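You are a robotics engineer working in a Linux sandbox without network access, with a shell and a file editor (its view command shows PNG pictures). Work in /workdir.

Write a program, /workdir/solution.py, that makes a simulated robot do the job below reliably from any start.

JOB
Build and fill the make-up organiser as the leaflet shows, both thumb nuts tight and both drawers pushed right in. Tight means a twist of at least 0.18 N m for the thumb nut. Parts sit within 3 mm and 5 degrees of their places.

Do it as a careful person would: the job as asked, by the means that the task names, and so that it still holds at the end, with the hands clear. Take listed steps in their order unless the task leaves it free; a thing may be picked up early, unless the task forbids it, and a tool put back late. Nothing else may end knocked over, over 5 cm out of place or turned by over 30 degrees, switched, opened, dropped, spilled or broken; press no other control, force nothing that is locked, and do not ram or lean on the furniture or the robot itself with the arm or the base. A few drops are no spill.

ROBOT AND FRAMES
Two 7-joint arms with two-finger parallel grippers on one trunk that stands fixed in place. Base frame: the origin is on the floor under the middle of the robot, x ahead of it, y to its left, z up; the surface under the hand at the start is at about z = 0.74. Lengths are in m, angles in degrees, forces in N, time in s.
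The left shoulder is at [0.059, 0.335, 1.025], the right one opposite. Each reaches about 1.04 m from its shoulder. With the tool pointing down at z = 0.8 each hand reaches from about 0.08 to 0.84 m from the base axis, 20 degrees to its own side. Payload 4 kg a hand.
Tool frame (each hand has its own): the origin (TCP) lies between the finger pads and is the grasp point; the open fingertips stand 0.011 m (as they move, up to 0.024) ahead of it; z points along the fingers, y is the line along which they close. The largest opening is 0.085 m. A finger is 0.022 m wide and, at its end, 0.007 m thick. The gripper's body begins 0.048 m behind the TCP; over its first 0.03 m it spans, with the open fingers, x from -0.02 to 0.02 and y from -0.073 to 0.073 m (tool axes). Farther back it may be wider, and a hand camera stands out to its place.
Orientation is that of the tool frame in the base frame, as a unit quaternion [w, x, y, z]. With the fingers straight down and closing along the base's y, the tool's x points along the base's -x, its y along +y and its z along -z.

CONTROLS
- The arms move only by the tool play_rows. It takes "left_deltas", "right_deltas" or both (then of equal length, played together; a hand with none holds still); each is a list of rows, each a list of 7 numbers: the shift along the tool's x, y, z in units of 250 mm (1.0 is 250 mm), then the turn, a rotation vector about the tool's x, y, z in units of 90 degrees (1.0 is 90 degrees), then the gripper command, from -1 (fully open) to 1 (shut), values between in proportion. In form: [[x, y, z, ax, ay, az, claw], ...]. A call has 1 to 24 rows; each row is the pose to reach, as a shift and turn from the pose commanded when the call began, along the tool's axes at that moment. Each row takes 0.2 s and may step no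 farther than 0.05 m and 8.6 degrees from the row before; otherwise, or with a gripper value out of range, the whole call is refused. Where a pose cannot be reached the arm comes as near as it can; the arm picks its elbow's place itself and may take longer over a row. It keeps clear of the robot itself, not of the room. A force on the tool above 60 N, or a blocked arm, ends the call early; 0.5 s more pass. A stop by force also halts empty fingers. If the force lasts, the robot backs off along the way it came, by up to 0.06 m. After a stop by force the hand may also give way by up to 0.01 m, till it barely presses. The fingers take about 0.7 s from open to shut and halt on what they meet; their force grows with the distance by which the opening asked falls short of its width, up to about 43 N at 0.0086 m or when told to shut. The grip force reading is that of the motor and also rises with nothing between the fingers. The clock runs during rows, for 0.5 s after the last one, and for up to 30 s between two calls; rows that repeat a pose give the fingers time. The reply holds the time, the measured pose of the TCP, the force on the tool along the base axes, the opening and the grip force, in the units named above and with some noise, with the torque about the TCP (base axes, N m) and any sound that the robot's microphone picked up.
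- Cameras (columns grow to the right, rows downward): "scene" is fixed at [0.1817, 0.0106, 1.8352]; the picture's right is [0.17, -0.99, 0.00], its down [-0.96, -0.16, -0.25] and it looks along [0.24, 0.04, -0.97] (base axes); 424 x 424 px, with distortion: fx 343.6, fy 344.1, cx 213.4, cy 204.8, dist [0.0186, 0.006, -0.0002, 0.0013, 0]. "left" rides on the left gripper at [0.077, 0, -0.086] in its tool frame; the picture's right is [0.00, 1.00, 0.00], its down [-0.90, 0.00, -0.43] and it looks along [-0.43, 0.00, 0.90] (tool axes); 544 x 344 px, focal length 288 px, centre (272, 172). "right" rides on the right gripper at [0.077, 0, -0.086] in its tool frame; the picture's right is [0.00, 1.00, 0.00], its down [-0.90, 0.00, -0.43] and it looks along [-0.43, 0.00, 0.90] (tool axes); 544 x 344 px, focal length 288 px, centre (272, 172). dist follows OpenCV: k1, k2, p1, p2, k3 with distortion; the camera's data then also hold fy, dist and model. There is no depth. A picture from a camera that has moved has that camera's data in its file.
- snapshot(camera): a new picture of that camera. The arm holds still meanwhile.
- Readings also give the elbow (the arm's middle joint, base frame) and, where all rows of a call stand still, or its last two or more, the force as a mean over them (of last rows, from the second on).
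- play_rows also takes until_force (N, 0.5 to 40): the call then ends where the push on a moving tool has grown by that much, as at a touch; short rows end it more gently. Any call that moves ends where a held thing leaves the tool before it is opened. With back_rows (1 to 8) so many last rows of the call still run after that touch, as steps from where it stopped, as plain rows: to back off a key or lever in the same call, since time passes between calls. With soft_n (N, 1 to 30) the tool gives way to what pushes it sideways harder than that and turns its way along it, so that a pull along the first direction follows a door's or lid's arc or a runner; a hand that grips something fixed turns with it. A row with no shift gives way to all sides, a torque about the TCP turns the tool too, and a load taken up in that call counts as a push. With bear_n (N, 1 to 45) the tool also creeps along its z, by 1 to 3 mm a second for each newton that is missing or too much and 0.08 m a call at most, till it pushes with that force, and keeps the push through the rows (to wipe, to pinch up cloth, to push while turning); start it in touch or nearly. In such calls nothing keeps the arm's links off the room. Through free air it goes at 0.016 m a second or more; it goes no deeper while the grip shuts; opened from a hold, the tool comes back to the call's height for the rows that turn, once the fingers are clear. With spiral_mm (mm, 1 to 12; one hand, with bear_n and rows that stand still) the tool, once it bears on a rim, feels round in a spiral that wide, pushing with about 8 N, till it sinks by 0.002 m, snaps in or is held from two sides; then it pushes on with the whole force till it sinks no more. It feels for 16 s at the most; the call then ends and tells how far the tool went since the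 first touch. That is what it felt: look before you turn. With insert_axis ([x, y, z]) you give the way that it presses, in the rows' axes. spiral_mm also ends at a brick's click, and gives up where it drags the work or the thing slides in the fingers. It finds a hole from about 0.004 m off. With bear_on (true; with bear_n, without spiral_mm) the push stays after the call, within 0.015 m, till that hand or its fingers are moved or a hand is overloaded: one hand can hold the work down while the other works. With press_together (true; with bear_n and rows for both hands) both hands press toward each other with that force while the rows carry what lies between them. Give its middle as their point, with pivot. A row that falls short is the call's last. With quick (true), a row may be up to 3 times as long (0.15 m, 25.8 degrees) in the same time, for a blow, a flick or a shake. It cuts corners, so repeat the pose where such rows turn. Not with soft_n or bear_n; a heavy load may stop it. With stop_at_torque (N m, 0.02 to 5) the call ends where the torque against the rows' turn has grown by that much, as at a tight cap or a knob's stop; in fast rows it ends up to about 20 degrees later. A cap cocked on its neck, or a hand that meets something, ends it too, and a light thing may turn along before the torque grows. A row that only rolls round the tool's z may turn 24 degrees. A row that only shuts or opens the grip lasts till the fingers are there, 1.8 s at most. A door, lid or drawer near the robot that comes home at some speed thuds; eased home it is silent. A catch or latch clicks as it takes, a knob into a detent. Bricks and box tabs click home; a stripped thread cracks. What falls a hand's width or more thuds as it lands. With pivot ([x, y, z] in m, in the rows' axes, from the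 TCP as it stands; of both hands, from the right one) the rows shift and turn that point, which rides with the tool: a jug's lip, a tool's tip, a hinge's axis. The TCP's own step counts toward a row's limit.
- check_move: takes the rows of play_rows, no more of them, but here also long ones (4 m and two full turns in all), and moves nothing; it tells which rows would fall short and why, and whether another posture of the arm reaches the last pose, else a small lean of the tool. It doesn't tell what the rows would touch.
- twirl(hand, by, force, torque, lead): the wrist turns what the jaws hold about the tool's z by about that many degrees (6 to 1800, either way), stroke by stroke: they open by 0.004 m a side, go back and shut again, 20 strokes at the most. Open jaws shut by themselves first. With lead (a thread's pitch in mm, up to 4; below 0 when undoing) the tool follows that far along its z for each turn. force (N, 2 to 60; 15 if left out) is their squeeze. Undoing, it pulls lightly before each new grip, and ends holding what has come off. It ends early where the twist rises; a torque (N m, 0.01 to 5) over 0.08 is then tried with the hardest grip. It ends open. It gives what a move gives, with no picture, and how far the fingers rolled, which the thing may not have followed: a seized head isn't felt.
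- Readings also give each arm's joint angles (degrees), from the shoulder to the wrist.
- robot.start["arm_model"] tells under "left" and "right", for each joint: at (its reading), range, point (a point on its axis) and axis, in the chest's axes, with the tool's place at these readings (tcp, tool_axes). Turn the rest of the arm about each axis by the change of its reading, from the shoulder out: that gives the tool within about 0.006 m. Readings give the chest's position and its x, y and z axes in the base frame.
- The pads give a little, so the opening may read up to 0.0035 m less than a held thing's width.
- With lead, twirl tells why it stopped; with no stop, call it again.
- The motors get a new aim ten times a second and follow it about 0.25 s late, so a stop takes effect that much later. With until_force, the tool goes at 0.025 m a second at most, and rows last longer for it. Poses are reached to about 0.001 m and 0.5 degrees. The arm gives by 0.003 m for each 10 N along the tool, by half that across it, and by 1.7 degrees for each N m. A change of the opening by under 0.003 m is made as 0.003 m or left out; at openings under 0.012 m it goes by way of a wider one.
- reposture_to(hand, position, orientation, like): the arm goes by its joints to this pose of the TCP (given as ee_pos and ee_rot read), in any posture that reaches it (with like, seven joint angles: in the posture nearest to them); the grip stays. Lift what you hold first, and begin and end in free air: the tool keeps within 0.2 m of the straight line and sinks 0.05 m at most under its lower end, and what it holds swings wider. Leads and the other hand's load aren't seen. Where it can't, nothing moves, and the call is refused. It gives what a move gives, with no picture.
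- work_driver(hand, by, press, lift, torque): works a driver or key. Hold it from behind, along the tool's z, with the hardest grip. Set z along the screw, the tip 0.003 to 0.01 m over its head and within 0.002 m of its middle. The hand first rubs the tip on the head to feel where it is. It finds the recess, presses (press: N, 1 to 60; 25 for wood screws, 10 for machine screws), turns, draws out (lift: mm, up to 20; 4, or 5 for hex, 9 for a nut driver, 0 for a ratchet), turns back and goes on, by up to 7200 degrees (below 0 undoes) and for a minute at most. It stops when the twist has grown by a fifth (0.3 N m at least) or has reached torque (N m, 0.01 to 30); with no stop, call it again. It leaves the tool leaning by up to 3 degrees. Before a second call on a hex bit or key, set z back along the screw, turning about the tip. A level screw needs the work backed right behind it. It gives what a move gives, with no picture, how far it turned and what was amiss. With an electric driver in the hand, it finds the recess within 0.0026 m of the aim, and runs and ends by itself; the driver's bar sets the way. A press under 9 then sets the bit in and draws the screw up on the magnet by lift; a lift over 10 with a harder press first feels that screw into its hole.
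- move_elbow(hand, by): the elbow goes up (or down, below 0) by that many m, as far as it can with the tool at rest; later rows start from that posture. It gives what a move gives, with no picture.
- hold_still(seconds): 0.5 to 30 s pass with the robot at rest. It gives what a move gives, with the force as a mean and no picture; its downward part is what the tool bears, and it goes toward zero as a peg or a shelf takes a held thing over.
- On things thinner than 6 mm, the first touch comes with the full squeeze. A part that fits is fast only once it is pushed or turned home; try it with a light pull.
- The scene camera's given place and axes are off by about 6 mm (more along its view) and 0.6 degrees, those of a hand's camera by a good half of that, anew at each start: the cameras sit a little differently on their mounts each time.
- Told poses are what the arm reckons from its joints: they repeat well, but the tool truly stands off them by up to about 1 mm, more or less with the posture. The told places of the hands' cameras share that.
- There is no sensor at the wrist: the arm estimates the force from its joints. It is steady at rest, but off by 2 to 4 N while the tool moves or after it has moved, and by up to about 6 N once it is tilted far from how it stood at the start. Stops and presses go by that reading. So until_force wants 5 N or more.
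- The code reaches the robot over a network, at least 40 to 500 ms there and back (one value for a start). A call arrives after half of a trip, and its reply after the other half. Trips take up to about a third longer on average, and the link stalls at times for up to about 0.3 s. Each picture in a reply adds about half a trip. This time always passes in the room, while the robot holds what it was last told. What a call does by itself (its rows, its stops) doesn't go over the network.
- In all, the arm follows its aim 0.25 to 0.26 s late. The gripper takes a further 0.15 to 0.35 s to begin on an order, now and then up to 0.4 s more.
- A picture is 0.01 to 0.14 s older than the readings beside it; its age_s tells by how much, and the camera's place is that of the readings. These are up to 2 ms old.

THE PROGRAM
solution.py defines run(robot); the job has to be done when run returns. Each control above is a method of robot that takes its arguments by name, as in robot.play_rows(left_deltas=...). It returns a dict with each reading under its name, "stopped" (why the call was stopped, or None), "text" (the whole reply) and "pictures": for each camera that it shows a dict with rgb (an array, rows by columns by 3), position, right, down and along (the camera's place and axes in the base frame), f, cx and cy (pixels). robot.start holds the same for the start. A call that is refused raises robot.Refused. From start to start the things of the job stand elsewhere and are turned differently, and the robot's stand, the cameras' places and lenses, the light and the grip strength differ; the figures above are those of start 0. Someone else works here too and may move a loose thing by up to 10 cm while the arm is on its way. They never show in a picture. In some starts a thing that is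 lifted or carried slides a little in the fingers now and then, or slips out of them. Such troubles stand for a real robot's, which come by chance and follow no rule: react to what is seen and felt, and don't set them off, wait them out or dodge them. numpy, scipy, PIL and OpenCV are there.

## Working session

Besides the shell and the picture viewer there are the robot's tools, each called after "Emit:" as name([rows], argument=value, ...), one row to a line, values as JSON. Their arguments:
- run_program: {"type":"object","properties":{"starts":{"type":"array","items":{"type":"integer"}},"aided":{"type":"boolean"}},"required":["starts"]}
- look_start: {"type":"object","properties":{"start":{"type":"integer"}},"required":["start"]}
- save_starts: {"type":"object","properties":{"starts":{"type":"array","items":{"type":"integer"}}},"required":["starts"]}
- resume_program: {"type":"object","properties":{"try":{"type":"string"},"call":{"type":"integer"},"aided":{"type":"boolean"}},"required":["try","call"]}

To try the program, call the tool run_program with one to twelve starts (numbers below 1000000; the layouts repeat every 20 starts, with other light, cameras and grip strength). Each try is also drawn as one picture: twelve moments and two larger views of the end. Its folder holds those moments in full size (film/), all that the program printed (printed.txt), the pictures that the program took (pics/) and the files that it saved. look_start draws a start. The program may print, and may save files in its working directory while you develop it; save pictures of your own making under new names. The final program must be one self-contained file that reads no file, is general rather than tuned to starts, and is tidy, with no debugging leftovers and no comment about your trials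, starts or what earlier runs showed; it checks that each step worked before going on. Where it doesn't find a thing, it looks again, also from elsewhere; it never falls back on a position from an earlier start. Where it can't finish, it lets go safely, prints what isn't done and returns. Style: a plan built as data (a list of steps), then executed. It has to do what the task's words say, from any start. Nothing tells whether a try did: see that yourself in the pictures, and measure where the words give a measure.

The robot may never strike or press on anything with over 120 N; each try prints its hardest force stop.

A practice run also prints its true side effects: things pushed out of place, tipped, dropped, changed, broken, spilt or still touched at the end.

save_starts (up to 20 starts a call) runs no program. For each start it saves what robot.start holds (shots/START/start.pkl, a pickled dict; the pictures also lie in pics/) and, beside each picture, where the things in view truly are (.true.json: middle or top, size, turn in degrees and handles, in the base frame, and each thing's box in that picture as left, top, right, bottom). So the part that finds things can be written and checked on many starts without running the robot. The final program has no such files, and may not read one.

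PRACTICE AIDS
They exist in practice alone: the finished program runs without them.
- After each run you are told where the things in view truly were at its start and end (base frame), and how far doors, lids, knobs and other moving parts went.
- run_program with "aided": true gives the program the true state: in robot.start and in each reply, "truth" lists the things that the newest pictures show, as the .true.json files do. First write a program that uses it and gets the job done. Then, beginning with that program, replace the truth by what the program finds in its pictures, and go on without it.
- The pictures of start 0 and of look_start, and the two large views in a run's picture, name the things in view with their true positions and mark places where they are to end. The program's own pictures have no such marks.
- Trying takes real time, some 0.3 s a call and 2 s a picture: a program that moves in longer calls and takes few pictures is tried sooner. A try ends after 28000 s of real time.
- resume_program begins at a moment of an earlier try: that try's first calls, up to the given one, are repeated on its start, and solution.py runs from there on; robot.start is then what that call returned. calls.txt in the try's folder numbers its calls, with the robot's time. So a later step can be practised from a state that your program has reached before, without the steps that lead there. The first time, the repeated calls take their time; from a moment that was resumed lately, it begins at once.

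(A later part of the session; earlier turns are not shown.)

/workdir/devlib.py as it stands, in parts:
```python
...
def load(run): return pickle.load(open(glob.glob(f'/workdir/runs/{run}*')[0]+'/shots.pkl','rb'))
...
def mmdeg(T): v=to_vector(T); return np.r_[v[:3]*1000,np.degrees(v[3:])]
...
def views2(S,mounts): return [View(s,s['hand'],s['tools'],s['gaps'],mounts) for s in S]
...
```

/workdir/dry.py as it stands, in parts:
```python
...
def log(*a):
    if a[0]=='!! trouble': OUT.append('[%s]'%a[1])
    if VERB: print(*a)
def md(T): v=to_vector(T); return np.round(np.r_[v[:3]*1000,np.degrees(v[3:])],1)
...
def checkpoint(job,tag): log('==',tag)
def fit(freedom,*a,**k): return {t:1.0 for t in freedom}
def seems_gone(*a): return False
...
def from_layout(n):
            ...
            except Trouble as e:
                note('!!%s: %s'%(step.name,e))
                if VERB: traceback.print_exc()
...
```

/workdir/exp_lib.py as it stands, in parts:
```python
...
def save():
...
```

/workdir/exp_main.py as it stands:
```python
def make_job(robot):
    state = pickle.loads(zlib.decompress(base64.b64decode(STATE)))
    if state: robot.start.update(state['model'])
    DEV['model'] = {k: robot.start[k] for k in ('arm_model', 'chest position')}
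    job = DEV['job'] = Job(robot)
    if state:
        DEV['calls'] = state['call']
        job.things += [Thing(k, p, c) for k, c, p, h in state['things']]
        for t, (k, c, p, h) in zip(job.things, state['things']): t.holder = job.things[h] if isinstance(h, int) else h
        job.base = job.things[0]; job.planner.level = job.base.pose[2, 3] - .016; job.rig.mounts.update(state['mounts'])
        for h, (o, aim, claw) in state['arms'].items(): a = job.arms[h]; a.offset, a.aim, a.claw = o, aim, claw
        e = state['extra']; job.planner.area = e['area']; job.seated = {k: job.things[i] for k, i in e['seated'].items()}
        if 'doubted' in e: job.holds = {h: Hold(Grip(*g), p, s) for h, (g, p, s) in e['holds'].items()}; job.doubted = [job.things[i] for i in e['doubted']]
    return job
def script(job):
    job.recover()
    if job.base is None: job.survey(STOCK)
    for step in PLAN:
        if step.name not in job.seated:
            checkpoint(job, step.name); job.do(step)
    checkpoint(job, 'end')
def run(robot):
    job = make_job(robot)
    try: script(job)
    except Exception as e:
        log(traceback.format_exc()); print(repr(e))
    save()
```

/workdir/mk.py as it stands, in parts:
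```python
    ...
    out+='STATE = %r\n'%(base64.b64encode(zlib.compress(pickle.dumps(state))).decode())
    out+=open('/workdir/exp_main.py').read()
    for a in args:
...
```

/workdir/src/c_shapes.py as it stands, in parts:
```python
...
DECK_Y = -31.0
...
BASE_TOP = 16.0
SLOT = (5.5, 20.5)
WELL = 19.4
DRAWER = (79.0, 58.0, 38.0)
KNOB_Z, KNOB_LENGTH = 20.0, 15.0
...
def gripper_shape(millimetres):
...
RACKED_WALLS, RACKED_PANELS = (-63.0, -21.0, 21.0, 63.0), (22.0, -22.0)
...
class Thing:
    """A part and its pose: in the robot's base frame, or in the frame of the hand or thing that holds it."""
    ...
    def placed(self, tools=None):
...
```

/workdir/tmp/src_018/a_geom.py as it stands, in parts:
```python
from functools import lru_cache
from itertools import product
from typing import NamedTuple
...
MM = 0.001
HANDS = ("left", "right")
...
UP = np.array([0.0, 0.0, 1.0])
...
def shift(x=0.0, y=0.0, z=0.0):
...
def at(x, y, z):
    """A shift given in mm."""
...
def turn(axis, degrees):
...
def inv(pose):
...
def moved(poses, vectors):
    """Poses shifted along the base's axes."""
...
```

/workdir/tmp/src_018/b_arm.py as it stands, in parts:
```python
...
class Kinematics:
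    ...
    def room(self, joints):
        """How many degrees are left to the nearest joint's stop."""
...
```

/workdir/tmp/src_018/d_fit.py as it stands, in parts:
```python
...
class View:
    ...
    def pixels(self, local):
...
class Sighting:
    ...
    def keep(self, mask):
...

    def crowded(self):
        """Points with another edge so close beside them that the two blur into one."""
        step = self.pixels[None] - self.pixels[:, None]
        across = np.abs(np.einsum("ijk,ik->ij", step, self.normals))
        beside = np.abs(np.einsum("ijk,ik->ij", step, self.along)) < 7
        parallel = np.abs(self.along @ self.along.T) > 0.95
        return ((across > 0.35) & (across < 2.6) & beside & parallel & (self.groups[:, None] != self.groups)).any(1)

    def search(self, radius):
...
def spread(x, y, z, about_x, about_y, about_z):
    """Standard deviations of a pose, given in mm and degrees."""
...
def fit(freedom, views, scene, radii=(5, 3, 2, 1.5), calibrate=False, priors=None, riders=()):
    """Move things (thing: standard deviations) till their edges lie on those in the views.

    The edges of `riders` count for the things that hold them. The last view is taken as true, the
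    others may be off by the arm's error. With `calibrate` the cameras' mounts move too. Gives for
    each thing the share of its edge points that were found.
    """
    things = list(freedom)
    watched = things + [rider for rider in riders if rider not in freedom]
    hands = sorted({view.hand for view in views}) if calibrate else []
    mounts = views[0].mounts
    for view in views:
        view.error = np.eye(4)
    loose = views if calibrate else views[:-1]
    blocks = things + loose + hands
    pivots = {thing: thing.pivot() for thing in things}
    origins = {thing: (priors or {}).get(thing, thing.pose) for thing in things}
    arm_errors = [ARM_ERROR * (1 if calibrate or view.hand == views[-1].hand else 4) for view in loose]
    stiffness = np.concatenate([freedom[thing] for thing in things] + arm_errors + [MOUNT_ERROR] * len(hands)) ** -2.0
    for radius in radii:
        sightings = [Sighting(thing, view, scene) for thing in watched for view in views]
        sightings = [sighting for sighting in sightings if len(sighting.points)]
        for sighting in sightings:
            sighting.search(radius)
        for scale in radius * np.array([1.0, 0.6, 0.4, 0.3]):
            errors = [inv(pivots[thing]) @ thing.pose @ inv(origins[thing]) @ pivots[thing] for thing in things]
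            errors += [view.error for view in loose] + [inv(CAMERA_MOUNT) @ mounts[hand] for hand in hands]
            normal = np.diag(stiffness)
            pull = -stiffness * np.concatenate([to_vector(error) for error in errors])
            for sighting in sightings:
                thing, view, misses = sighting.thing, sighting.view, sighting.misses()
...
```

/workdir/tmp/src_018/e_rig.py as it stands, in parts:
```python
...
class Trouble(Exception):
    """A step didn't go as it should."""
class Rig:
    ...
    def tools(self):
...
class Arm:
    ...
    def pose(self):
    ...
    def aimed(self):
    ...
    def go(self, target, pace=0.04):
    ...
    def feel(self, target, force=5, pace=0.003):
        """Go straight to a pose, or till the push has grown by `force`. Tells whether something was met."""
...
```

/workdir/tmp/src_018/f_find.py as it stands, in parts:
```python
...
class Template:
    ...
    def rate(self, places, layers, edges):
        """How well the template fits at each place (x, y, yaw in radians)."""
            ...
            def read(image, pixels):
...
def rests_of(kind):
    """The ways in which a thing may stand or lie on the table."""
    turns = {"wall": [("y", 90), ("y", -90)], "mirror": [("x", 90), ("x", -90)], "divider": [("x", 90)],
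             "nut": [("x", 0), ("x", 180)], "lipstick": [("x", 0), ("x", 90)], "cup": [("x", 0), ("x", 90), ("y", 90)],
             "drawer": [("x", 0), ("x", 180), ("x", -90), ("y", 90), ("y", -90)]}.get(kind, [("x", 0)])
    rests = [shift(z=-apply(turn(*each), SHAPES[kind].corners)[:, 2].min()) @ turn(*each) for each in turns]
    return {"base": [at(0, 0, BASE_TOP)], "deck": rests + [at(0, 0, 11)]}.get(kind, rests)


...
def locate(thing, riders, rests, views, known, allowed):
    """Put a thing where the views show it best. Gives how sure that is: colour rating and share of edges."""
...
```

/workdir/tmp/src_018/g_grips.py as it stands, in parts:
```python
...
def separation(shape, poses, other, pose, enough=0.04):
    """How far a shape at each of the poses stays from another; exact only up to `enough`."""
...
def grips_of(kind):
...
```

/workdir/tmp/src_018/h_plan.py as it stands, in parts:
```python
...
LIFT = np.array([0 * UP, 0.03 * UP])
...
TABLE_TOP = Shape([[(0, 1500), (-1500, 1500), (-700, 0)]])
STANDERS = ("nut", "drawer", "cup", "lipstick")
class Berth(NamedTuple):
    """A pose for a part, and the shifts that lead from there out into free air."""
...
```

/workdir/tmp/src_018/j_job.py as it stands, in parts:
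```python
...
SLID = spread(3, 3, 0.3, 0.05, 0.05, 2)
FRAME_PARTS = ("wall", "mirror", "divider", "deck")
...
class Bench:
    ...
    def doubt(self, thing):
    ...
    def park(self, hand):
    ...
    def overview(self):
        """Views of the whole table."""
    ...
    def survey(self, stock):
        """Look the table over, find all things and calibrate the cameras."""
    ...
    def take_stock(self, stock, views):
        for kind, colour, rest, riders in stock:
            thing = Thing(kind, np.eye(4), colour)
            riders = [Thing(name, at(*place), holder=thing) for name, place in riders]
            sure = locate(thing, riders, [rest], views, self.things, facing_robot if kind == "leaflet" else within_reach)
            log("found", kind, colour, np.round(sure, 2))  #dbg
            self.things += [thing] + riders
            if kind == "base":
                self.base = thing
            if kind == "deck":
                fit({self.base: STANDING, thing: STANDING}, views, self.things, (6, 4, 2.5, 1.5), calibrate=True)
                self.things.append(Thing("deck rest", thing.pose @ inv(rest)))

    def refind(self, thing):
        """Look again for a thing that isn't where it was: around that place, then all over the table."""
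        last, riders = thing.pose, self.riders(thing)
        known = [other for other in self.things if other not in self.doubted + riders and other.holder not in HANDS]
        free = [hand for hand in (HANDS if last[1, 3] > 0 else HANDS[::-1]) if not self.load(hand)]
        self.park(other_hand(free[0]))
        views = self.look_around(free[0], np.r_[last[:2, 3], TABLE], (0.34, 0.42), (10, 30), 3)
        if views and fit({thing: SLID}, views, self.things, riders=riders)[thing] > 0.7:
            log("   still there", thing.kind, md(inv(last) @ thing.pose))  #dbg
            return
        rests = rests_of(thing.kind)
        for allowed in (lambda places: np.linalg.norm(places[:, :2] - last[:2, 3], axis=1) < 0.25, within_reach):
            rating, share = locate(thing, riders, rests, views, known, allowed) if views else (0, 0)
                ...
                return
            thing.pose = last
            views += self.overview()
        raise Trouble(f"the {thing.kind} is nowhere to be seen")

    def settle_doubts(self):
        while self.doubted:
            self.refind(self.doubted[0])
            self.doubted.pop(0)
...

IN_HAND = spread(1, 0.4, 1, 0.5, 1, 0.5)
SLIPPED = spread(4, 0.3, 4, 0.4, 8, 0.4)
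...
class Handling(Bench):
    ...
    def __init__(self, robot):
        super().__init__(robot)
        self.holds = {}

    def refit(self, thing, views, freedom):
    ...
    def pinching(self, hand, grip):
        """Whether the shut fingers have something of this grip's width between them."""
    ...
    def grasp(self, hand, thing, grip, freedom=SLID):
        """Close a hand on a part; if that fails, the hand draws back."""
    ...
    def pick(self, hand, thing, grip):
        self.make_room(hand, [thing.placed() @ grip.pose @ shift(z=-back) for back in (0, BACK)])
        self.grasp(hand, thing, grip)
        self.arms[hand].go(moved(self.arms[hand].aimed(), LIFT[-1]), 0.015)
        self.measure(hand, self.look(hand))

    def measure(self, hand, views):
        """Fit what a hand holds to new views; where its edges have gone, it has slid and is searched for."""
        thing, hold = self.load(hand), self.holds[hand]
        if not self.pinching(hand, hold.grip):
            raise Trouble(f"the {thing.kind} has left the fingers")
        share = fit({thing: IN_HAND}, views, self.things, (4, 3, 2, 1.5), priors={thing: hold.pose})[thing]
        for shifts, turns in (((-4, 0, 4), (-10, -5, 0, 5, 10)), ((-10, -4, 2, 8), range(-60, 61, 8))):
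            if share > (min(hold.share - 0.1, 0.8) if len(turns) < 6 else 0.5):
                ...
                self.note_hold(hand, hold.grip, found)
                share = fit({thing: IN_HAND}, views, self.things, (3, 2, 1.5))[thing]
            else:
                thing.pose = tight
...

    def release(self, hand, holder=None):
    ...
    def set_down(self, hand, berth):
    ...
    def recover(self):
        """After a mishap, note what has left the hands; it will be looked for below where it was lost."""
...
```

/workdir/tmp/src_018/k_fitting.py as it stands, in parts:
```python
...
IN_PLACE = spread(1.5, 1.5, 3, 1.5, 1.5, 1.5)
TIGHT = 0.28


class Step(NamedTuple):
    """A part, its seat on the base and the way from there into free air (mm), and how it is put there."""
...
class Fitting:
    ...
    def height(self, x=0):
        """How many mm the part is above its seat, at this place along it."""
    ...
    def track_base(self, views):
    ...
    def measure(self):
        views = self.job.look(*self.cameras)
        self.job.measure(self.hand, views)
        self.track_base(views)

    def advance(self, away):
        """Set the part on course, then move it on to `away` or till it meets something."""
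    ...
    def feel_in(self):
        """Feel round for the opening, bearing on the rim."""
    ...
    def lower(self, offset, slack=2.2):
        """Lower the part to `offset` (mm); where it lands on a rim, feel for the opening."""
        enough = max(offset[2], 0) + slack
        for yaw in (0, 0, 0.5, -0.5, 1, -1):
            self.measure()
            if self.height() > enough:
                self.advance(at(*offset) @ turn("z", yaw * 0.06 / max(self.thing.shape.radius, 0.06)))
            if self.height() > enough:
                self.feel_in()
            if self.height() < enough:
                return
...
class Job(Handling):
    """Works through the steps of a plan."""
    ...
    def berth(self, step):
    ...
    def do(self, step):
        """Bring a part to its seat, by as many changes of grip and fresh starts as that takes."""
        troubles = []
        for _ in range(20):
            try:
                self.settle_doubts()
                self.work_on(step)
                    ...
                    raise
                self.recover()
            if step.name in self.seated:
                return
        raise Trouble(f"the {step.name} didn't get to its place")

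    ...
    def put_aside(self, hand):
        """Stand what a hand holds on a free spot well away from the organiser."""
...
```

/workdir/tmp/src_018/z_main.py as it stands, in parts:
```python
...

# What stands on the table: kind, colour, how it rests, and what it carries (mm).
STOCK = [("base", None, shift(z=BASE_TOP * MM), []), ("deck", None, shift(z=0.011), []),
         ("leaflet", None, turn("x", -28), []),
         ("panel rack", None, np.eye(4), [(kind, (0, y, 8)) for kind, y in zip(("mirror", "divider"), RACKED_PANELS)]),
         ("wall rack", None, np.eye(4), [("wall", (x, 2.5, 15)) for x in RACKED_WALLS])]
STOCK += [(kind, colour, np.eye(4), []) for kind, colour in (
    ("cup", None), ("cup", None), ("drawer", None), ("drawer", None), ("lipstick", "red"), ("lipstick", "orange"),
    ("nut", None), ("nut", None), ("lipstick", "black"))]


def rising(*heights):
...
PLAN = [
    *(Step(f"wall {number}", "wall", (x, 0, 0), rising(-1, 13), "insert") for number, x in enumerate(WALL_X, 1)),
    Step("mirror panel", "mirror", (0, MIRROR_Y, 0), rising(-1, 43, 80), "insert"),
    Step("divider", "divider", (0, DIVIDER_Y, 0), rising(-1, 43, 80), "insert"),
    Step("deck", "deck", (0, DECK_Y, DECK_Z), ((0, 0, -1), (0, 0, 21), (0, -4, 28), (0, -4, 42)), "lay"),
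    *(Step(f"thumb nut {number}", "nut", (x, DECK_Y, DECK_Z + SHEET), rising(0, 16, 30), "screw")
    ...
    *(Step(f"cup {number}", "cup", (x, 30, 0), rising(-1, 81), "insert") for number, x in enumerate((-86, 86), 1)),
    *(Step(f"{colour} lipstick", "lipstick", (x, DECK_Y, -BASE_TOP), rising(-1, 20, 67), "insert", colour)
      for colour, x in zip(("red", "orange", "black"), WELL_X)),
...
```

View /workdir/tmp/m.png

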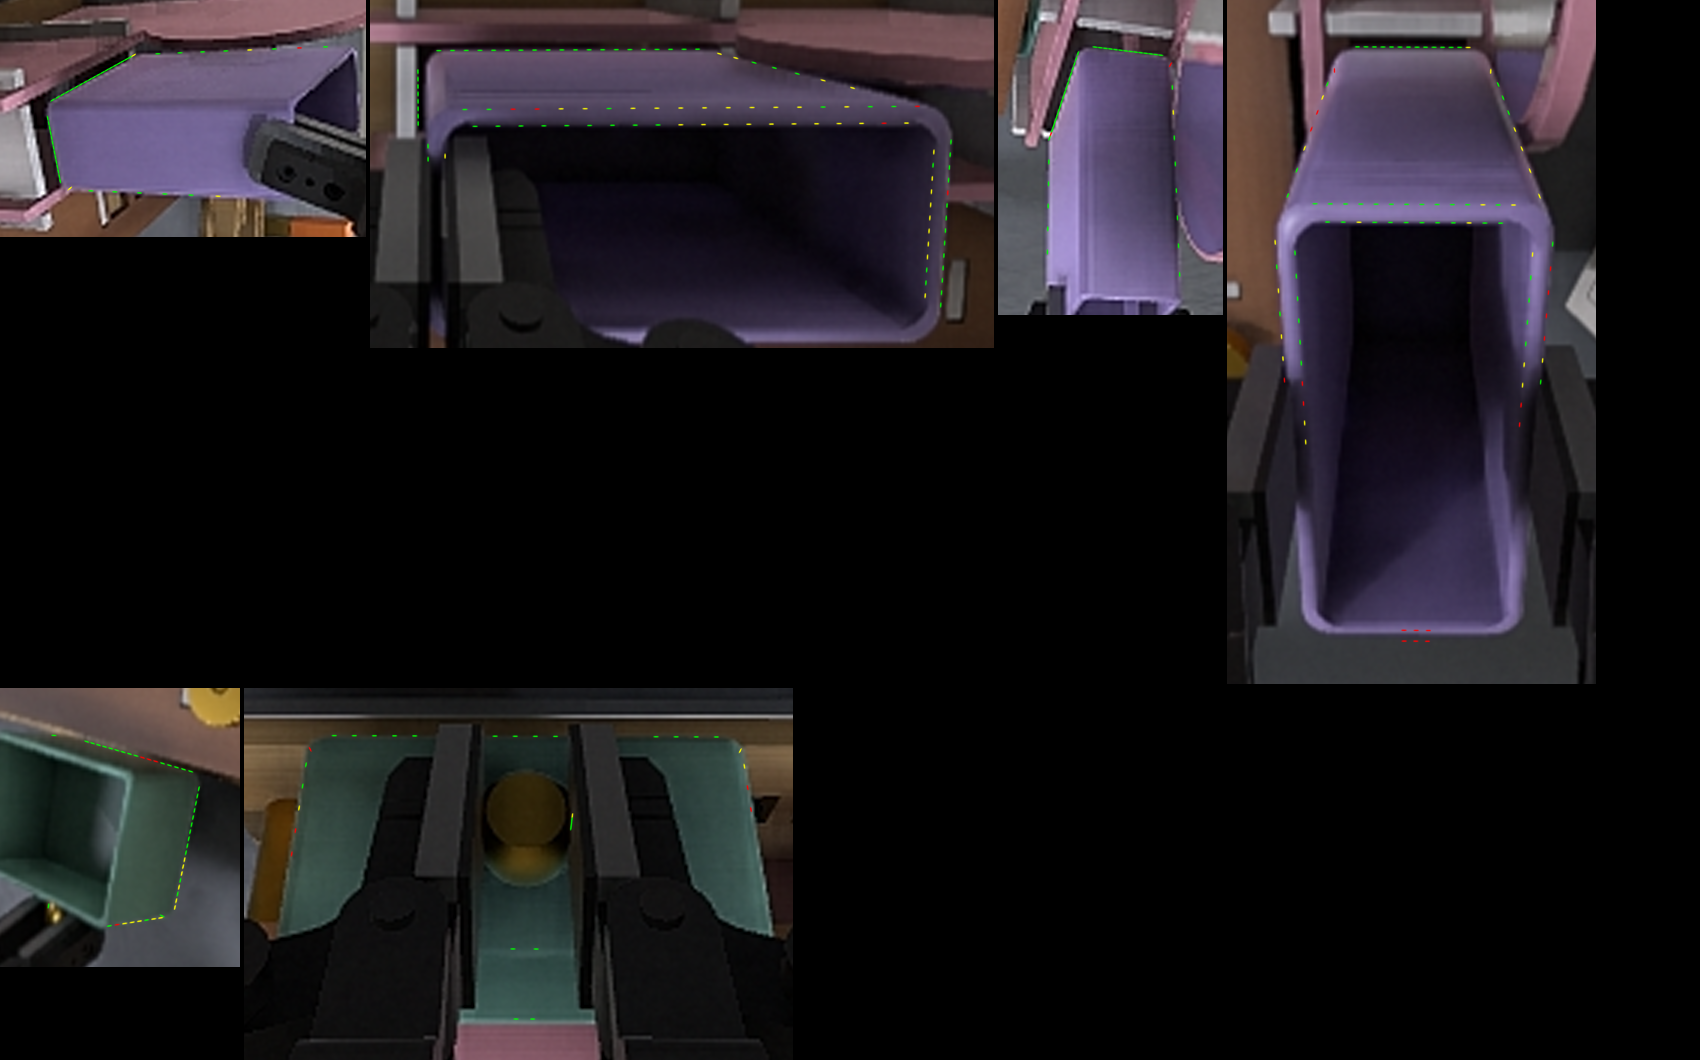

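```bash
cd /workdir && cat > ed.py <<'E'
def sub(f,a,b):
    f='/workdir/src/'+f if not f.startswith('/') else f
    s=open(f).read(); assert s.count(a)==1,(f,s.count(a),a); open(f,'w').write(s.replace(a,b,1))
E
python - <<'E'
from ed import sub
sub('d_fit.py','''    def crowded(self):
        """Points with another edge so close beside them that the two blur into one."""
        step = self.pixels[None] - self.pixels[:, None]
        across = np.abs(np.einsum("ijk,ik->ij", step, self.normals))
        beside = np.abs(np.einsum("ijk,ik->ij", step, self.along)) < 7
        parallel = np.abs(self.along @ self.along.T) > 0.95
        return ((across > 0.35) & (across < 2.6) & beside & parallel & (self.groups[:, None] != self.groups)).any(1)
''','''    def spacing(self, other):
        """How many pixels each point of another sighting lies across from each of these, where they run side by side."""
        step = other.pixels[None] - self.pixels[:, None]
        beside = np.abs(np.einsum("ijk,ik->ij", step, self.along)) < (7 if other is self else 10)
        parallel = np.abs(self.along @ other.along.T) > 0.95
        return np.where(beside & parallel, np.abs(np.einsum("ijk,ik->ij", step, self.normals)), np.inf)

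    def crowded(self):
        """Points with another edge so close beside them that the two blur into one."""
        across = self.spacing(self)
        return ((across > 0.35) & (across < 2.6) & (self.groups[:, None] != self.groups)).any(1)
''')
sub('d_fit.py','''        sightings = [sighting for sighting in sightings if len(sighting.points)]
''','''        for held, other in product(sightings, sightings):
            if held.view is other.view and held.thing.holder in HANDS and other.thing is not held.thing:
                held.keep(~(held.spacing(other) < radius + 1).any(1))
        sightings = [sighting for sighting in sightings if len(sighting.points)]
''')
sub('d_fit.py','''    others may be off by the arm's error. With `calibrate` the cameras' mounts move too. Gives for
    each thing the share of its edge points that were found.''','''    others may be off by the arm's error. With `calibrate` the cameras' mounts move too. A held
    thing's edges don't count where those of another could be taken for them. Gives for each thing
    the share of its edge points that were found.''')
E
cat > t22.py <<'E'
from devlib import *
S=load('018')
def world(s):
    th=[Thing(k,p,c) for k,c,p,h in s['things']]
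    for t,(k,c,p,h) in zip(th,s['things']): t.holder=th[h] if isinstance(h,int) else h
    th[10].pose=at(-43,0,0)
    return th
St=pickle.load(open(glob.glob('runs/018*')[0]+'/states.pkl','rb'))
ims=[]
for c in (540,544,550,584,588,612,616,437,441,445,449,484,488,492,496,680,684,688,694):
    i=[k for k,s in enumerate(S) if s['call']==c][0]
    st=St[max(k for k in St if k<c and St[k]['tag'].startswith('held'))]
    out=[]
    for prior in (spread(1,.4,1,.5,1,.5),spread(1,.3,1,.2,1,.2)):
        th=world(S[i+2]); vs=views2(S[i:i+2],S[i]['mounts']); base=th[0]
        w0=world(S[i]); k=[j for j,t in enumerate(w0) if t.holder in HANDS][0]; cup=th[k]
        if cup.holder not in HANDS: cup.holder,cup.pose=w0[k].holder,w0[k].pose
        before=mmdeg(inv(base.pose)@cup.placed(vs[1].tools)); g,p,_=st['extra']['holds'][cup.holder]; cup.pose=p
        riders=[t for t in th if t.holder is base and t.kind in FRAME_PARTS]; t0=time.time()
        sh=fit({cup:prior,base:SLID},vs,th,(4,3,2,1.5),riders=riders)
        out+=[mmdeg(inv(base.pose)@cup.placed(vs[1].tools))[:3].round(1),mmdeg(cup.pose@g[0])[3:].round(1),round(sh[cup],2)]
    print(c,before[:3].round(1),*out,round(time.time()-t0,1))
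E
OMP_NUM_THREADS=1 python t22.py
```

```text
540 [-87.5  29.1  93.9] [-87.4  28.8  93.5] [ 1.   0.5 -0. ] 0.92 [-86.3  28.8  93.3] [ 0.2  0.6 -0.1] 0.84 0.4
544 [-86.6  29.5  81.5] [-85.3  29.3  80.9] [0.7 0.6 0.1] 0.86 [-84.6  29.2  80.7] [ 0.3  0.6 -0. ] 0.88 0.4
550 [-82.2  30.5  74.6] [-82.2  30.   74.5] [ 0.2  0.3 -0.2] 0.81 [-82.1  29.8  74.2] [ 0.2  0.2 -0. ] 0.79 0.4
584 [-87.4  29.8  90.7] [-87.6  29.6  90.9] [0.5 2.1 0.3] 0.81 [-87.4  29.6  90.8] [0.3 2.1 0.2] 0.8 0.4
588 [-86.5  30.7  82. ] [-87.2  30.1  82.2] [0.9 1.8 0.4] 0.79 [-85.9  29.9  81.8] [0.1 1.7 0.1] 0.79 0.4
612 [85.7 30.1 92.2] [85.7 30.5 93.1] [-0.2  0.3  0.1] 0.9 [85.7 30.4 93.2] [-0.1  0.3  0. ] 0.89 0.3
616 [86.4 30.2 81.1] [86.3 30.7 82. ] [-0.2  0.4  0. ] 0.85 [86.3 30.6 82.1] [-0.1  0.4 -0. ] 0.87 0.3
437 [-85.3 -93.4  38. ] [-86.  -93.4  36.2] [ 0.4  0.6 -0.3] 0.8 [-85.9 -93.4  36.1] [ 0.1  0.5 -0.3] 0.8 0.3
441 [-85.3 -93.1  25.2] [-85.8 -93.2  23.4] [-0.3  0.5 -0.3] 0.86 [-85.7 -93.1  23.6] [ 0.   0.5 -0.2] 0.67 0.3
445 [-85.5 -92.6   1.6] [-85.8 -92.6   1. ] [0.6 0.3 0.2] 0.56 [-85.6 -92.5   1. ] [0.3 0.3 0.1] 0.55 0.3
449 [-85.8 -81.7   2. ] [-86.3 -82.8   0.7] [-0.9  1.9  0.3] 0.7 [-86.7 -82.6   0.9] [-0.2  2.5  0.1] 0.66 0.3
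484 [ 85.9 -94.9  35.6] [ 85.7 -95.5  35.8] [-0.1 -0.1 -0. ] 0.89 [ 85.7 -95.5  35.8] [-0.  -0.1 -0. ] 0.89 0.4
488 [ 86.9 -94.7  25.2] [ 86.6 -94.2  24.8] [-0.1  0.4  0.2] 0.9 [ 86.6 -94.2  24.8] [-0.1  0.4  0.1] 0.9 0.4
492 [ 86.  -92.1   0.7] [ 86.  -92.7   0.5] [0.1 0.  0.2] 0.93 [ 86.  -92.8   0.5] [0.  0.1 0.1] 0.93 0.3
496 [ 86.5 -82.9   0.8] [ 86.6 -83.8   0.6] [0.1 0.3 0.2] 0.91 [ 86.6 -83.8   0.6] [0.  0.3 0.1] 0.91 0.4
680 [-27.6 -30.9  64.9] [-27.8 -30.7  64.9] [ 0.   0.3 -0. ] 0.94 [-27.8 -30.7  64.9] [ 0.   0.3 -0. ] 0.95 0.4
684 [-26.9 -30.8  51.9] [-26.8 -30.8  50.9] [-0.2  0.4 -0.2] 0.88 [-26.9 -30.9  50.9] [-0.   0.4 -0. ] 0.88 0.4
688 [-31.6 -31.3   4.7] [-28.1 -30.1   3.2] [-0.3  1.6 -0.1] 0.91 [-27.2 -30.2   3.2] [-0.1  1.1 -0. ] 0.91 0.3
694 [-24.9 -32.    0.7] [-22.4 -30.8  -0.6] [-0.   0.4 -0.1] 0.96 [-22.3 -30.9  -0.7] [ 0.   0.3 -0. ] 0.96 0.3
```

```bash
cd /workdir && python - <<'E'
from ed import sub
sub('j_job.py','IN_HAND = spread(1, 0.4, 1, 0.5, 1, 0.5)','IN_HAND = spread(1, 0.3, 1, 0.2, 1, 0.2)')
sub('j_job.py','''    def measure(self, hand, views):
        """Fit what a hand holds to new views; where its edges have gone, it has slid and is searched for."""
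        thing, hold = self.load(hand), self.holds[hand]
        if not self.pinching(hand, hold.grip):
            raise Trouble(f"the {thing.kind} has left the fingers")
        share = fit({thing: IN_HAND}, views, self.things, (4, 3, 2, 1.5), priors={thing: hold.pose})[thing]
''','''    def measure(self, hand, views, over_base=False):
        """Fit what a hand holds to new views; where its edges have gone, it has slid and is searched for."""
        thing, hold = self.load(hand), self.holds[hand]
        if not self.pinching(hand, hold.grip):
            raise Trouble(f"the {thing.kind} has left the fingers")
        freedom = {thing: IN_HAND, self.base: SLID} if over_base else {thing: IN_HAND}
        riders = self.riders(self.base) if over_base else ()
        share = fit(freedom, views, self.things, (4, 3, 2, 1.5), priors={thing: hold.pose}, riders=riders)[thing]
''')
sub('j_job.py','''                share = fit({thing: IN_HAND}, views, self.things, (3, 2, 1.5))[thing]
''','''                share = fit(freedom, views, self.things, (3, 2, 1.5), riders=riders)[thing]
''')
sub('k_fitting.py','''        self.job.measure(self.hand, views)
        self.track_base(views)
''','''        self.track_base(views)
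        self.job.measure(self.hand, views, over_base=True)
''')
sub('k_fitting.py','''        enough = max(offset[2], 0) + slack
        for yaw in (0, 0, 0.5, -0.5, 1, -1):
            self.measure()
            if self.height() > enough:
                self.advance(at(*offset) @ turn("z", yaw * 0.06 / max(self.thing.shape.radius, 0.06)))
            if self.height() > enough:
                self.feel_in()
''','''        enough, snug = max(offset[2], 0) + slack, self.thing.kind != "cup"
        for x, y, yaw in SNUG_TRIES if snug else LOOSE_TRIES:
            self.measure()
            if self.height() > enough:
                self.advance(at(*offset) @ at(x, y, 0) @ turn("z", yaw * 0.06 / max(self.thing.shape.radius, 0.06)))
            if self.height() > enough and snug:
                self.feel_in()
''')
sub('k_fitting.py','''TIGHT = 0.28
''','''TIGHT = 0.28
SNUG_TRIES = [(0, 0, yaw) for yaw in (0, 0, 0.5, -0.5, 1, -1)]
LOOSE_TRIES = [(0, 0, 0)] + [(1.3 * x, 1.3 * y, 0) for x, y in ((1, 0), (-1, 0), (0, 1), (0, -1), *product((1, -1), (1, -1)))]
''')
sub('c_shapes.py','WELL = 19.4\n','WELL, WELL_DEPTH = 19.4, 6.5\n')
sub('z_main.py','(x, DECK_Y, -BASE_TOP), rising(-1, 20, 67)','(x, DECK_Y, -WELL_DEPTH), rising(-1, 58)')
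# stock / refind
sub('z_main.py','''# What stands on the table: kind, colour, how it rests, and what it carries (mm).
STOCK = [("base", None, shift(z=BASE_TOP * MM), []), ("deck", None, shift(z=0.011), []),
         ("leaflet", None, turn("x", -28), []),
         ("panel rack", None, np.eye(4), [(kind, (0, y, 8)) for kind, y in zip(("mirror", "divider"), RACKED_PANELS)]),
         ("wall rack", None, np.eye(4), [("wall", (x, 2.5, 15)) for x in RACKED_WALLS])]
STOCK += [(kind, colour, np.eye(4), []) for kind, colour in (
    ("cup", None), ("cup", None), ("drawer", None), ("drawer", None), ("lipstick", "red"), ("lipstick", "orange"),
    ("nut", None), ("nut", None), ("lipstick", "black"))]
''','''# What stands on the table: kind, colour, and what it carries where (mm).
STOCK = [
    *((kind, None, []) for kind in ("base", "deck", "leaflet")),
    ("panel rack", None, [(kind, (0, y, 8)) for kind, y in zip(("mirror", "divider"), RACKED_PANELS)]),
    ("wall rack", None, [("wall", (x, 2.5, 15)) for x in RACKED_WALLS]),
    *((kind, None, []) for kind in ("cup", "cup", "drawer", "drawer")),
    ("lipstick", "red", []), ("lipstick", "orange", []), ("nut", None, []), ("nut", None, []), ("lipstick", "black", []),
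]
''')
open('/workdir/src/z_main.py','a').write('''

def run(robot):
    job = Job(robot)
    try:
        job.survey(STOCK)
        for step in PLAN:
            job.do(step)
    except Trouble as trouble:
        print(f"Stopped, as {trouble}. Not done:", ", ".join(step.name for step in PLAN if step.name not in job.seated))
    job.stand_down()
''')
sub('f_find.py','''    """The ways in which a thing may stand or lie on the table."""
''','''    """The ways in which a thing may stand or lie on the table, its usual one first."""
''')
sub('f_find.py','''    return {"base": [at(0, 0, BASE_TOP)], "deck": rests + [at(0, 0, 11)]}.get(kind, rests)''','''    return {"base": [at(0, 0, BASE_TOP)], "deck": [at(0, 0, 11)] + rests, "leaflet": [turn("x", -28)]}.get(kind, rests)''')
sub('j_job.py','''        for kind, colour, rest, riders in stock:
            thing = Thing(kind, np.eye(4), colour)
''','''        for kind, colour, riders in stock:
            thing, rest = Thing(kind, np.eye(4), colour), rests_of(kind)[0]
''')
sub('j_job.py','''            sure = locate(thing, riders, [rest], views, self.things, facing_robot if kind == "leaflet" else within_reach)
            log("found", kind, colour, np.round(sure, 2))  #dbg
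''','''            rating, share = locate(thing, riders, [rest], views, self.things, facing_robot if kind == "leaflet" else within_reach)
            log("found", kind, colour, np.round((rating, share), 2))  #dbg
            if kind in STANDERS and (rating < 0.2 or share < 0.55):
                self.doubt(thing)
''')
sub('j_job.py','''        if views and fit({thing: SLID}, views, self.things, riders=riders)[thing] > 0.7:
            log("   still there", thing.kind, md(inv(last) @ thing.pose))  #dbg
            return
        rests = rests_of(thing.kind)
''','''        rests = rests_of(thing.kind)
''')
sub('j_job.py','''            thing.pose = last
            views += self.overview()
''','''            thing.pose = last
            if views and fit({thing: SLID}, views, self.things, riders=riders)[thing] > 0.7:
                log("   still there", thing.kind, md(inv(last) @ thing.pose))  #dbg
                return
            thing.pose = last
            views += self.overview()
''')
sub('k_fitting.py','''        for _ in range(20):
            try:
''','''        checkpoint(self, step.name)  #dbg
        for _ in range(20):
            if step.name in self.seated:
                return
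            try:
''')
sub('k_fitting.py','''                self.recover()
            if step.name in self.seated:
                return
''','''                self.recover()
''')
open('/workdir/src/k_fitting.py','a').write('''
    def let_go(self, hand):
        """Put down what a hand holds: where it came from, else on a free spot, else on what is below it."""
        for way in (lambda: self.set_down(hand, Berth(self.origins[self.load(hand)], LIFT)), lambda: self.put_aside(hand)):
            if self.load(hand):
                with suppress(Trouble):
                    way()
        if self.load(hand):
            self.arms[hand].feel(moved(self.arms[hand].aimed(), -0.4 * UP), pace=0.005)
            self.release(hand)

    def stand_down(self):
        """Leave both hands empty and clear of everything."""
        for hand in HANDS:
            with suppress(Trouble):
                self.recover()
                self.let_go(hand)
                self.park(hand)
''')
sub('j_job.py','''        self.holds = {}
''','''        self.holds, self.origins = {}, {}
''')
sub('j_job.py','''        self.grasp(hand, thing, grip)
        self.arms[hand].go(''','''        self.grasp(hand, thing, grip)
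        self.origins[thing] = thing.placed(self.rig.tools())
        self.arms[hand].go(''')
sub('a_geom.py','from functools import lru_cache\n','from contextlib import suppress\nfrom functools import lru_cache\n')
s=open('/workdir/exp_main.py').read()
i=s.index('def script(job)')
s=s[:i]+'''def script(job):
    job.recover()
    if job.base is None: job.survey(STOCK)
    try:
        for step in PLAN:
            if step.name not in job.seated: job.do(step)
        checkpoint(job, 'end')
    except Trouble as e:
        log(traceback.format_exc()); print(step.name, repr(e))
    job.stand_down()
def run(robot):
    job = make_job(robot)
    try: script(job)
    except Exception as e:
        log(traceback.format_exc()); print(repr(e))
    save()
'''
s=s.replace("    return job\n","        job.origins = {t: t.placed(job.rig.tools()) for t in job.things}\n    return job\n",1)
open('/workdir/exp_main.py','w').write(s)
E
sed -i "s/def fit(freedom,\*a,\*\*k): return {t:1.0 for t in freedom}/def fit(freedom,*a,**k): return {t:1.0 for t in freedom}\ndef locate(*a,**k): return 1,1/" dry.py
(OMP_NUM_THREADS=1 python dry.py 1 2 3 4 5 6 8 9 > tmp/dryA.txt 2>&1 &) ; OMP_NUM_THREADS=1 python dry.py 10 11 12 13 15 16 18 19 > tmp/dryB.txt 2>&1; sleep 20; cat tmp/dryA.txt tmp/dryB.txt | cut -c1-700
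```

```text
1 Lwa Lwa Lwa Lwa Rmi Rdi Lde Rnu [there is no way to bring a nut to its place] [there is no way to bring a nut to its place] [there is no way to bring a nut to its place] [there is no way to bring a nut to its place] [there is no way to bring a nut to its place] [there is no way to bring a nut to its place] !!thumb nut 2: there is no way to bring a nut to its place Ldr Ldr Rcu Rcu Rli Rli Rli 31s/593s
2 Lwa Lwa Lwa Lwa Rmi Rdi Lde Lnu Rnu Ldr Ldr Rcu Rcu Rli Rli Rli 14s/641s
3 Lwa Lwa Lwa Lwa Rmi Rdi Lde [there is no way to bring a nut to its place] [there is no way to bring a nut to its place] [there is no way to bring a nut to its place] [there is no way to bring a nut to its place] [there is no way to bring a nut to its place] [there is no way to bring a nut to its place] !!thumb nut 1: there is no way to bring a nut to its place [there is no way to bring a nut to its place] [there is no way to bring a nut to its place] [there is no way to bring a nut to its place] [there is no way to bring a nut to its place] [there is no way to bring a nut to its place] [there is no way to bring a nut to its place] !!thumb nut 2: there is no way to bring a nut to its place 
4 Lwa Lwa Lwa Lwa Lmi Ldi Lde Lnu Lnu Ldr Ldr Lcu Rcu Lli Lli Lli 13s/689s
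5 Lwa Lwa Lwa Lwa Rmi (over) Lmi Ldi Lde Rnu (down) Lnu [there is no way to bring a nut to its place] [there is no way to bring a nut to its place] [there is no way to bring a nut to its place] [there is no way to bring a nut to its place] [there is no way to bring a nut to its place] [there is no way to bring a nut to its place] !!thumb nut 2: there is no way to bring a nut to its place Ldr Ldr Rcu Rcu Lli Lli Lli 49s/673s
6 Lwa Lwa Lwa Lwa Rmi (over) Lmi Ldi Lde [there is no way to bring a nut to its place] [there is no way to bring a nut to its place] [there is no way to bring a nut to its place] [there is no way to bring a nut to its place] [there is no way to bring a nut to its place] [there is no way to bring a nut to its place] !!thumb nut 1: there is no way to bring a nut to its place [there is no way to bring a nut to its place] [there is no way to bring a nut to its place] [there is no way to bring a nut to its place] [there is no way to bring a nut to its place] [there is no way to bring a nut to its place] [there is no way to bring a nut to its place] !!thumb nut 2: there is no way to bring a nut to
8 Lwa Lwa Lwa Lwa Rmi Rdi Lde Rnu (down) Lnu Rnu Ldr Ldr Rcu Rcu Rli Rli Lli 15s/680s
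9 Lwa Lwa Lwa Lwa Rmi Rdi Lde Lnu Lnu Ldr Ldr Rcu Rcu Rli Rli Rli 15s/653s
10 Lwa Lwa Lwa Lwa Lmi Rdi Lde [there is no way to bring a nut to its place] [there is no way to bring a nut to its place] [there is no way to bring a nut to its place] [there is no way to bring a nut to its place] [there is no way to bring a nut to its place] [there is no way to bring a nut to its place] !!thumb nut 1: there is no way to bring a nut to its place [there is no way to bring a nut to its place] [there is no way to bring a nut to its place] [there is no way to bring a nut to its place] [there is no way to bring a nut to its place] [there is no way to bring a nut to its place] [there is no way to bring a nut to its place] !!thumb nut 2: there is no way to bring a nut to its place
11 Lwa Lwa Lwa Lwa Lmi Ldi Lde Lnu [there is no way to bring a nut to its place] [there is no way to bring a nut to its place] [there is no way to bring a nut to its place] [there is no way to bring a nut to its place] [there is no way to bring a nut to its place] [there is no way to bring a nut to its place] !!thumb nut 2: there is no way to bring a nut to its place Ldr Ldr Rcu Rcu Lli Lli Rli 44s/617s
12 Lwa Lwa Lwa Lwa Lmi Ldi Lde [there is no free way for the left hand] [there is no free way for the left hand] [there is no free way for the left hand] [there is no free way for the left hand] [there is no free way for the left hand] [there is no free way for the left hand] !!deck: there is no free way for the left hand Lnu Lnu Ldr Lcu (down) Ldr Lcu Rcu Lli Lli Lli 19s/671s
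13 Lwa Lwa Lwa Lwa Lmi Rdi Lde Lnu Lnu Ldr Ldr Rcu Rcu Rli Rli Rli 13s/636s
15 Lwa (over) Rwa Lwa Lwa Lwa Rmi Rdi Rde Rnu Rnu (down) Lnu [there is no way to bring a drawer to its place] [there is no way to bring a drawer to its place] [there is no way to bring a drawer to its place] [there is no way to bring a drawer to its place] [there is no way to bring a drawer to its place] [there is no way to bring a drawer to its place] !!drawer 1: there is no way to bring a drawer to its place [there is no way to bring a drawer to its place] [there is no way to bring a drawer to its place] [there is no way to bring a drawer to its place] [there is no way to bring a drawer to its place] [there is no way to bring a drawer to its place] [there is no way to bring a drawer to its
16 Lwa Lwa Lwa Lwa Rmi Rdi Lde Lnu Lnu Ldr Ldr Rcu Rcu Rli Rli Rli 13s/655s
18 Lwa Lwa Lwa Lwa Rmi Rdi Lde [there is no way to bring a nut to its place] [there is no way to bring a nut to its place] [there is no way to bring a nut to its place] [there is no way to bring a nut to its place] [there is no way to bring a nut to its place] [there is no way to bring a nut to its place] !!thumb nut 1: there is no way to bring a nut to its place [there is no way to bring a nut to its place] [there is no way to bring a nut to its place] [there is no way to bring a nut to its place] [there is no way to bring a nut to its place] [there is no way to bring a nut to its place] [there is no way to bring a nut to its place] !!thumb nut 2: there is no way to bring a nut to its place
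19 Lwa Lwa Lwa Lwa Lmi Ldi Lde Lnu Rnu Ldr Ldr Rcu Rcu Rli Lli Lli 13s/658s
```

```bash
cd /workdir && sed -i "s/    if a\[0\]=='!! trouble': OUT.append('\[%s\]'%a\[1\])/    if a[0]=='!! trouble' and OUT[-1:]!=['[%s]'%a[1]]: OUT.append('[%s]'%a[1])/; s/note('!!%s: %s'%(step.name,e))/note('!!%s'%(step.name))/" dry.py && cat > t23.py <<'E'
import sys; sys.argv=['x']
exec(open('dry.py').read().split("if __name__")[0])
def build(n,upto):
    job=from_layout(n)
    for step in PLAN:
        if step.name==upto: return job,step
        t=next(t for t in job.things if t.kind==step.kind and t.holder is not job.base and step.colour in (None,t.colour))
        t.holder,t.pose=job.base,at(*step.seat); job.seated[step.name]=t
if __name__=='__main__':
  for n in range(20):
    job,step=build(n,'thumb nut 1'); P=job.planner; g=grips_of('nut'); nuts=[t for t in job.things if t.kind=='nut']
    out=[n,md(job.base.pose)[[0,1,5]]]
    for st in PLAN[7:9]:
        b=job.berth(st); tools=b.pose@np.array([x.pose for x in g])
        out+=['| seat',(b.pose[:2,3]*1000).round()]
        for h in HANDS: out+=[h[0],np.isfinite(P.rate(h,nuts[0],g,b)).sum(),round(P.room(h,tools).max()),round(P.room(h,moved(tools,.05*UP)).max())]
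    for t in nuts: out+=['| nut']+[np.isfinite(P.rate(h,t,g,Berth(t.pose,LIFT))).sum() for h in HANDS]
    print(*out)
E
OMP_NUM_THREADS=1 python t23.py
```

```text
0 [516.3 149.6 -72.4] | seat [441. 285.] l 18 21 24 r 0 -7 -20 | seat [533.  -5.] l 14 45 49 r 12 44 50 | nut 22 0 | nut 22 22
1 [597.8  83.6 105.3] | seat [668. -55.] l 0 -4 -20 r 18 26 22 | seat [588. 238.] l 18 40 47 r 0 -20 -20 | nut 0 0 | nut 0 18
2 [532.1  52.1 -90.4] | seat [502. 204.] l 17 31 39 r 20 14 9 | seat [ 500. -100.] l 19 44 41 r 17 35 43 | nut 9 10 | nut 17 15
3 [ 592.6  -19.2 -104.2] | seat [600. 136.] l 18 45 48 r 0 2 -8 | seat [ 525. -159.] l 19 23 18 r 18 35 43 | nut 0 0 | nut 0 0
4 [468.8 205.8 -83.1] | seat [420. 353.] l 18 18 21 r 0 -20 -20 | seat [456.  51.] l 19 34 41 r 18 42 49 | nut 22 0 | nut 12 11
5 [649.3 169.6 -68.4] | seat [564. 299.] l 18 36 43 r 0 -20 -20 | seat [676.  17.] l 20 16 10 r 18 7 0 | nut 0 16 | nut 0 0
6 [686.6 125.7 -82. ] | seat [635. 272.] l 17 46 48 r 0 -20 -20 | seat [677. -29.] l 0 1 -10 r 18 18 12 | nut 0 0 | nut 0 0
7 [487.7  -1.6  92.5] | seat [ 525. -152.] l 14 25 21 r 14 35 43 | seat [512. 152.] l 18 34 42 r 17 29 25 | nut 0 0 | nut 0 7
8 [ 599.3   62.3 -103.2] | seat [604. 218.] l 17 43 49 r 0 -20 -20 | seat [534. -78.] l 18 41 38 r 18 41 48 | nut 0 16 | nut 0 6
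9 [517.6  67.  -98.7] | seat [510. 222.] l 18 31 39 r 0 1 -9 | seat [464. -78.] l 19 45 48 r 18 33 41 | nut 22 22 | nut 22 22
10 [572.9 108.3 -93.1] | seat [550. 262.] l 18 35 42 r 0 -20 -20 | seat [534. -42.] l 19 48 45 r 18 42 49 | nut 0 0 | nut 0 0
11 [473.  164.  -95.3] | seat [456. 318.] l 18 24 28 r 0 -20 -20 | seat [428.  16.] l 19 34 41 r 18 36 44 | nut 21 22 | nut 0 0
12 [599.2 193.2 -88.8] | seat [565. 344.] l 17 36 43 r 0 -20 -20 | seat [571.  41.] l 18 46 47 r 18 39 36 | nut 17 15 | nut 13 12
13 [516.2 113.3 -83.1] | seat [467. 261.] l 17 26 30 r 0 -3 -20 | seat [504. -41.] l 19 45 48 r 18 39 46 | nut 22 22 | nut 21 22
14 [580.7  93.  -88.8] | seat [546. 244.] l 18 34 42 r 0 -20 -20 | seat [553. -60.] l 19 40 37 r 18 43 49 | nut 0 9 | nut 0 22
15 [670.2 -37.1  85.4] | seat [ 689. -191.] l 0 -20 -20 r 18 35 31 | seat [713. 112.] l 17 17 12 r 0 -20 -20 | nut 0 22 | nut 0 22
16 [561.9  78.9 -95.1] | seat [545. 233.] l 18 35 42 r 0 -20 -20 | seat [517. -70.] l 19 47 43 r 18 39 46 | nut 22 22 | nut 21 0
17 [461.8  41.8 -93.3] | seat [440. 195.] l 17 25 29 r 20 34 30 | seat [ 422. -108.] l 20 44 49 r 18 27 33 | nut 0 0 | nut 0 14
18 [567.1  34.7 -92.7] | seat [543. 188.] l 17 37 44 r 0 5 -4 | seat [ 529. -116.] l 19 34 30 r 18 38 45 | nut 0 0 | nut 0 0
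19 [ 612.   147.7 -101.8] | seat [613. 303.] l 18 42 49 r 0 -20 -20 | seat [551.   5.] l 18 47 46 r 17 48 45 | nut 0 22 | nut 16 18
```

```bash
cd /workdir && cat > t24.py <<'E'
exec(open('t23.py').read().split("\nif __name__")[0])
for n in (1,3,5,6,7,10,11,17,18):
    job,step=build(n,'thumb nut 1'); P=job.planner; g=grips_of('nut')
    for t in [t for t in job.things if t.kind=='nut']:
        tools=t.pose@np.array([x.pose for x in g]); out=[n,(t.pose[:3,3]*1000).round(),'level',round(P.level*1000,1)]
        for h in HANDS: out+=[h[0],round(P.room(h,tools).max())]
        gaps=[(round(separation(gripper_shape(42),tools,o.shape,o.placed()).max()*1000,1),o.kind) for o in job.things if o is not t]
        out+=sorted(gaps)[:2]+[round(separation(gripper_shape(26),tools,TABLE_TOP,shift(z=P.level)).max()*1000,1)]
        print(*out)
E
OMP_NUM_THREADS=1 python t24.py
```

```text
1 [ 377. -237.  739.] level 741.1 l 36 r 6 (np.float64(5.3), 'cup') (np.float64(35.8), 'panel rack') 1.1
1 [ 362. -334.  740.] level 741.1 l -9 r 2 (np.float64(19.4), 'cup') (np.float64(35.7), 'lipstick') 1.7
3 [ 627. -479.  739.] level 743.5 l -20 r 39 (np.float64(21.0), 'cup') (np.float64(71.8), 'lipstick') -1.6
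3 [ 365. -324.  741.] level 743.5 l 0 r 3 (np.float64(21.9), 'lipstick') (np.float64(58.6), 'cup') 0.9
5 [ 588. -192.  739.] level 740.3 l -20 r 33 (np.float64(23.6), 'lipstick') (np.float64(29.9), 'lipstick') 1.2
5 [ 473. -244.  738.] level 740.3 l 11 r 17 (np.float64(23.5), 'lipstick') (np.float64(25.7), 'lipstick') 1.1
6 [ 663. -231.  741.] level 743.1 l -20 r 43 (np.float64(22.6), 'lipstick') (np.float64(30.5), 'lipstick') 0.9
6 [ 671. -290.  741.] level 743.1 l -20 r 44 (np.float64(21.7), 'lipstick') (np.float64(31.7), 'nut') 1.0
7 [ 616. -336.  739.] level 740.6 l -20 r 35 (np.float64(78.7), 'panel rack') (np.float64(86.2), 'nut') 0.9
7 [ 522. -413.  739.] level 740.6 l -20 r 23 (np.float64(14.9), 'lipstick') (np.float64(21.5), 'cup') 1.8
10 [ 418. -227.  738.] level 739.8 l 31 r 11 (np.float64(30.9), 'nut') (np.float64(37.0), 'panel rack') 0.9
10 [ 361. -239.  738.] level 739.8 l 38 r 4 (np.float64(31.8), 'nut') (np.float64(34.7), 'lipstick') 1.1
11 [274. -42. 741.] level 742.5 l 19 r 10 (np.float64(77.5), 'panel rack') (np.float64(80.3), 'deck rest') 1.3
11 [ 305. -193.  740.] level 742.5 l 38 r 0 (np.float64(23.7), 'lipstick') (np.float64(33.2), 'lipstick') 0.8
17 [ 272. -378.  737.] level 737.7 l -20 r -11 (np.float64(23.4), 'lipstick') (np.float64(84.3), 'panel rack') 2.6
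17 [ 305. -521.  739.] level 737.7 l -20 r 3 (np.float64(8.7), 'cup') (np.float64(94.0), 'nut') 4.6
18 [ 440. -316.  741.] level 745.0 l -20 r 13 (np.float64(21.4), 'lipstick') (np.float64(44.0), 'panel rack') -0.6
18 [ 408. -395.  742.] level 745.0 l -20 r 9 (np.float64(46.3), 'lipstick') (np.float64(50.9), 'nut') -0.1
```

```bash
cd /workdir && ls shots | tr '\n' ' '; python - <<'E'
import json,glob,pickle,numpy as np
for n in sorted(int(x.split('/')[-1]) for x in glob.glob('/workdir/shots/*')):
    d=json.load(open(f'/workdir/shots/{n}/pics/000_scene.true.json'))['things']
    if n==0: print(d if isinstance(d,dict) else d[:2])
    s=pickle.load(open(f'/workdir/shots/{n}/start.pkl','rb'))
    z=[(t['name'][:9],[v for k,v in t.items() if k in('middle','top')][0][2]) for t in d if 'base' in t['name'] or 'red' in t['name']]
    print(n,z,s['chest position'],np.round(s['chest axes'][2],4))
E
```

```text
0 1 10 11 12 13 14 15 16 17 18 19 2 3 4 5 6 7 8 9 [{'name': 'organiser base', 'centre': [0.516, 0.152, 0.777], 'size': [0.34, 0.14, 0.073], 'yaw': -72.0, 'tilt': 0, 'foot_top_z': [0.74, 0.813], 'box': [137, 156, 244, 210]}, {'name': 'stepped wall panel', 'centre': [0.53, 0.519, 0.789], 'size': [0.005, 0.122, 0.082], 'yaw': -92.0, 'tilt': 0, 'foot_top_z': [0.748, 0.83], 'box': [74, 142, 91, 177]}]Traceback (most recent call last):
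  File "<stdin>", line 6, in <module>
IndexError: list index out of range
```

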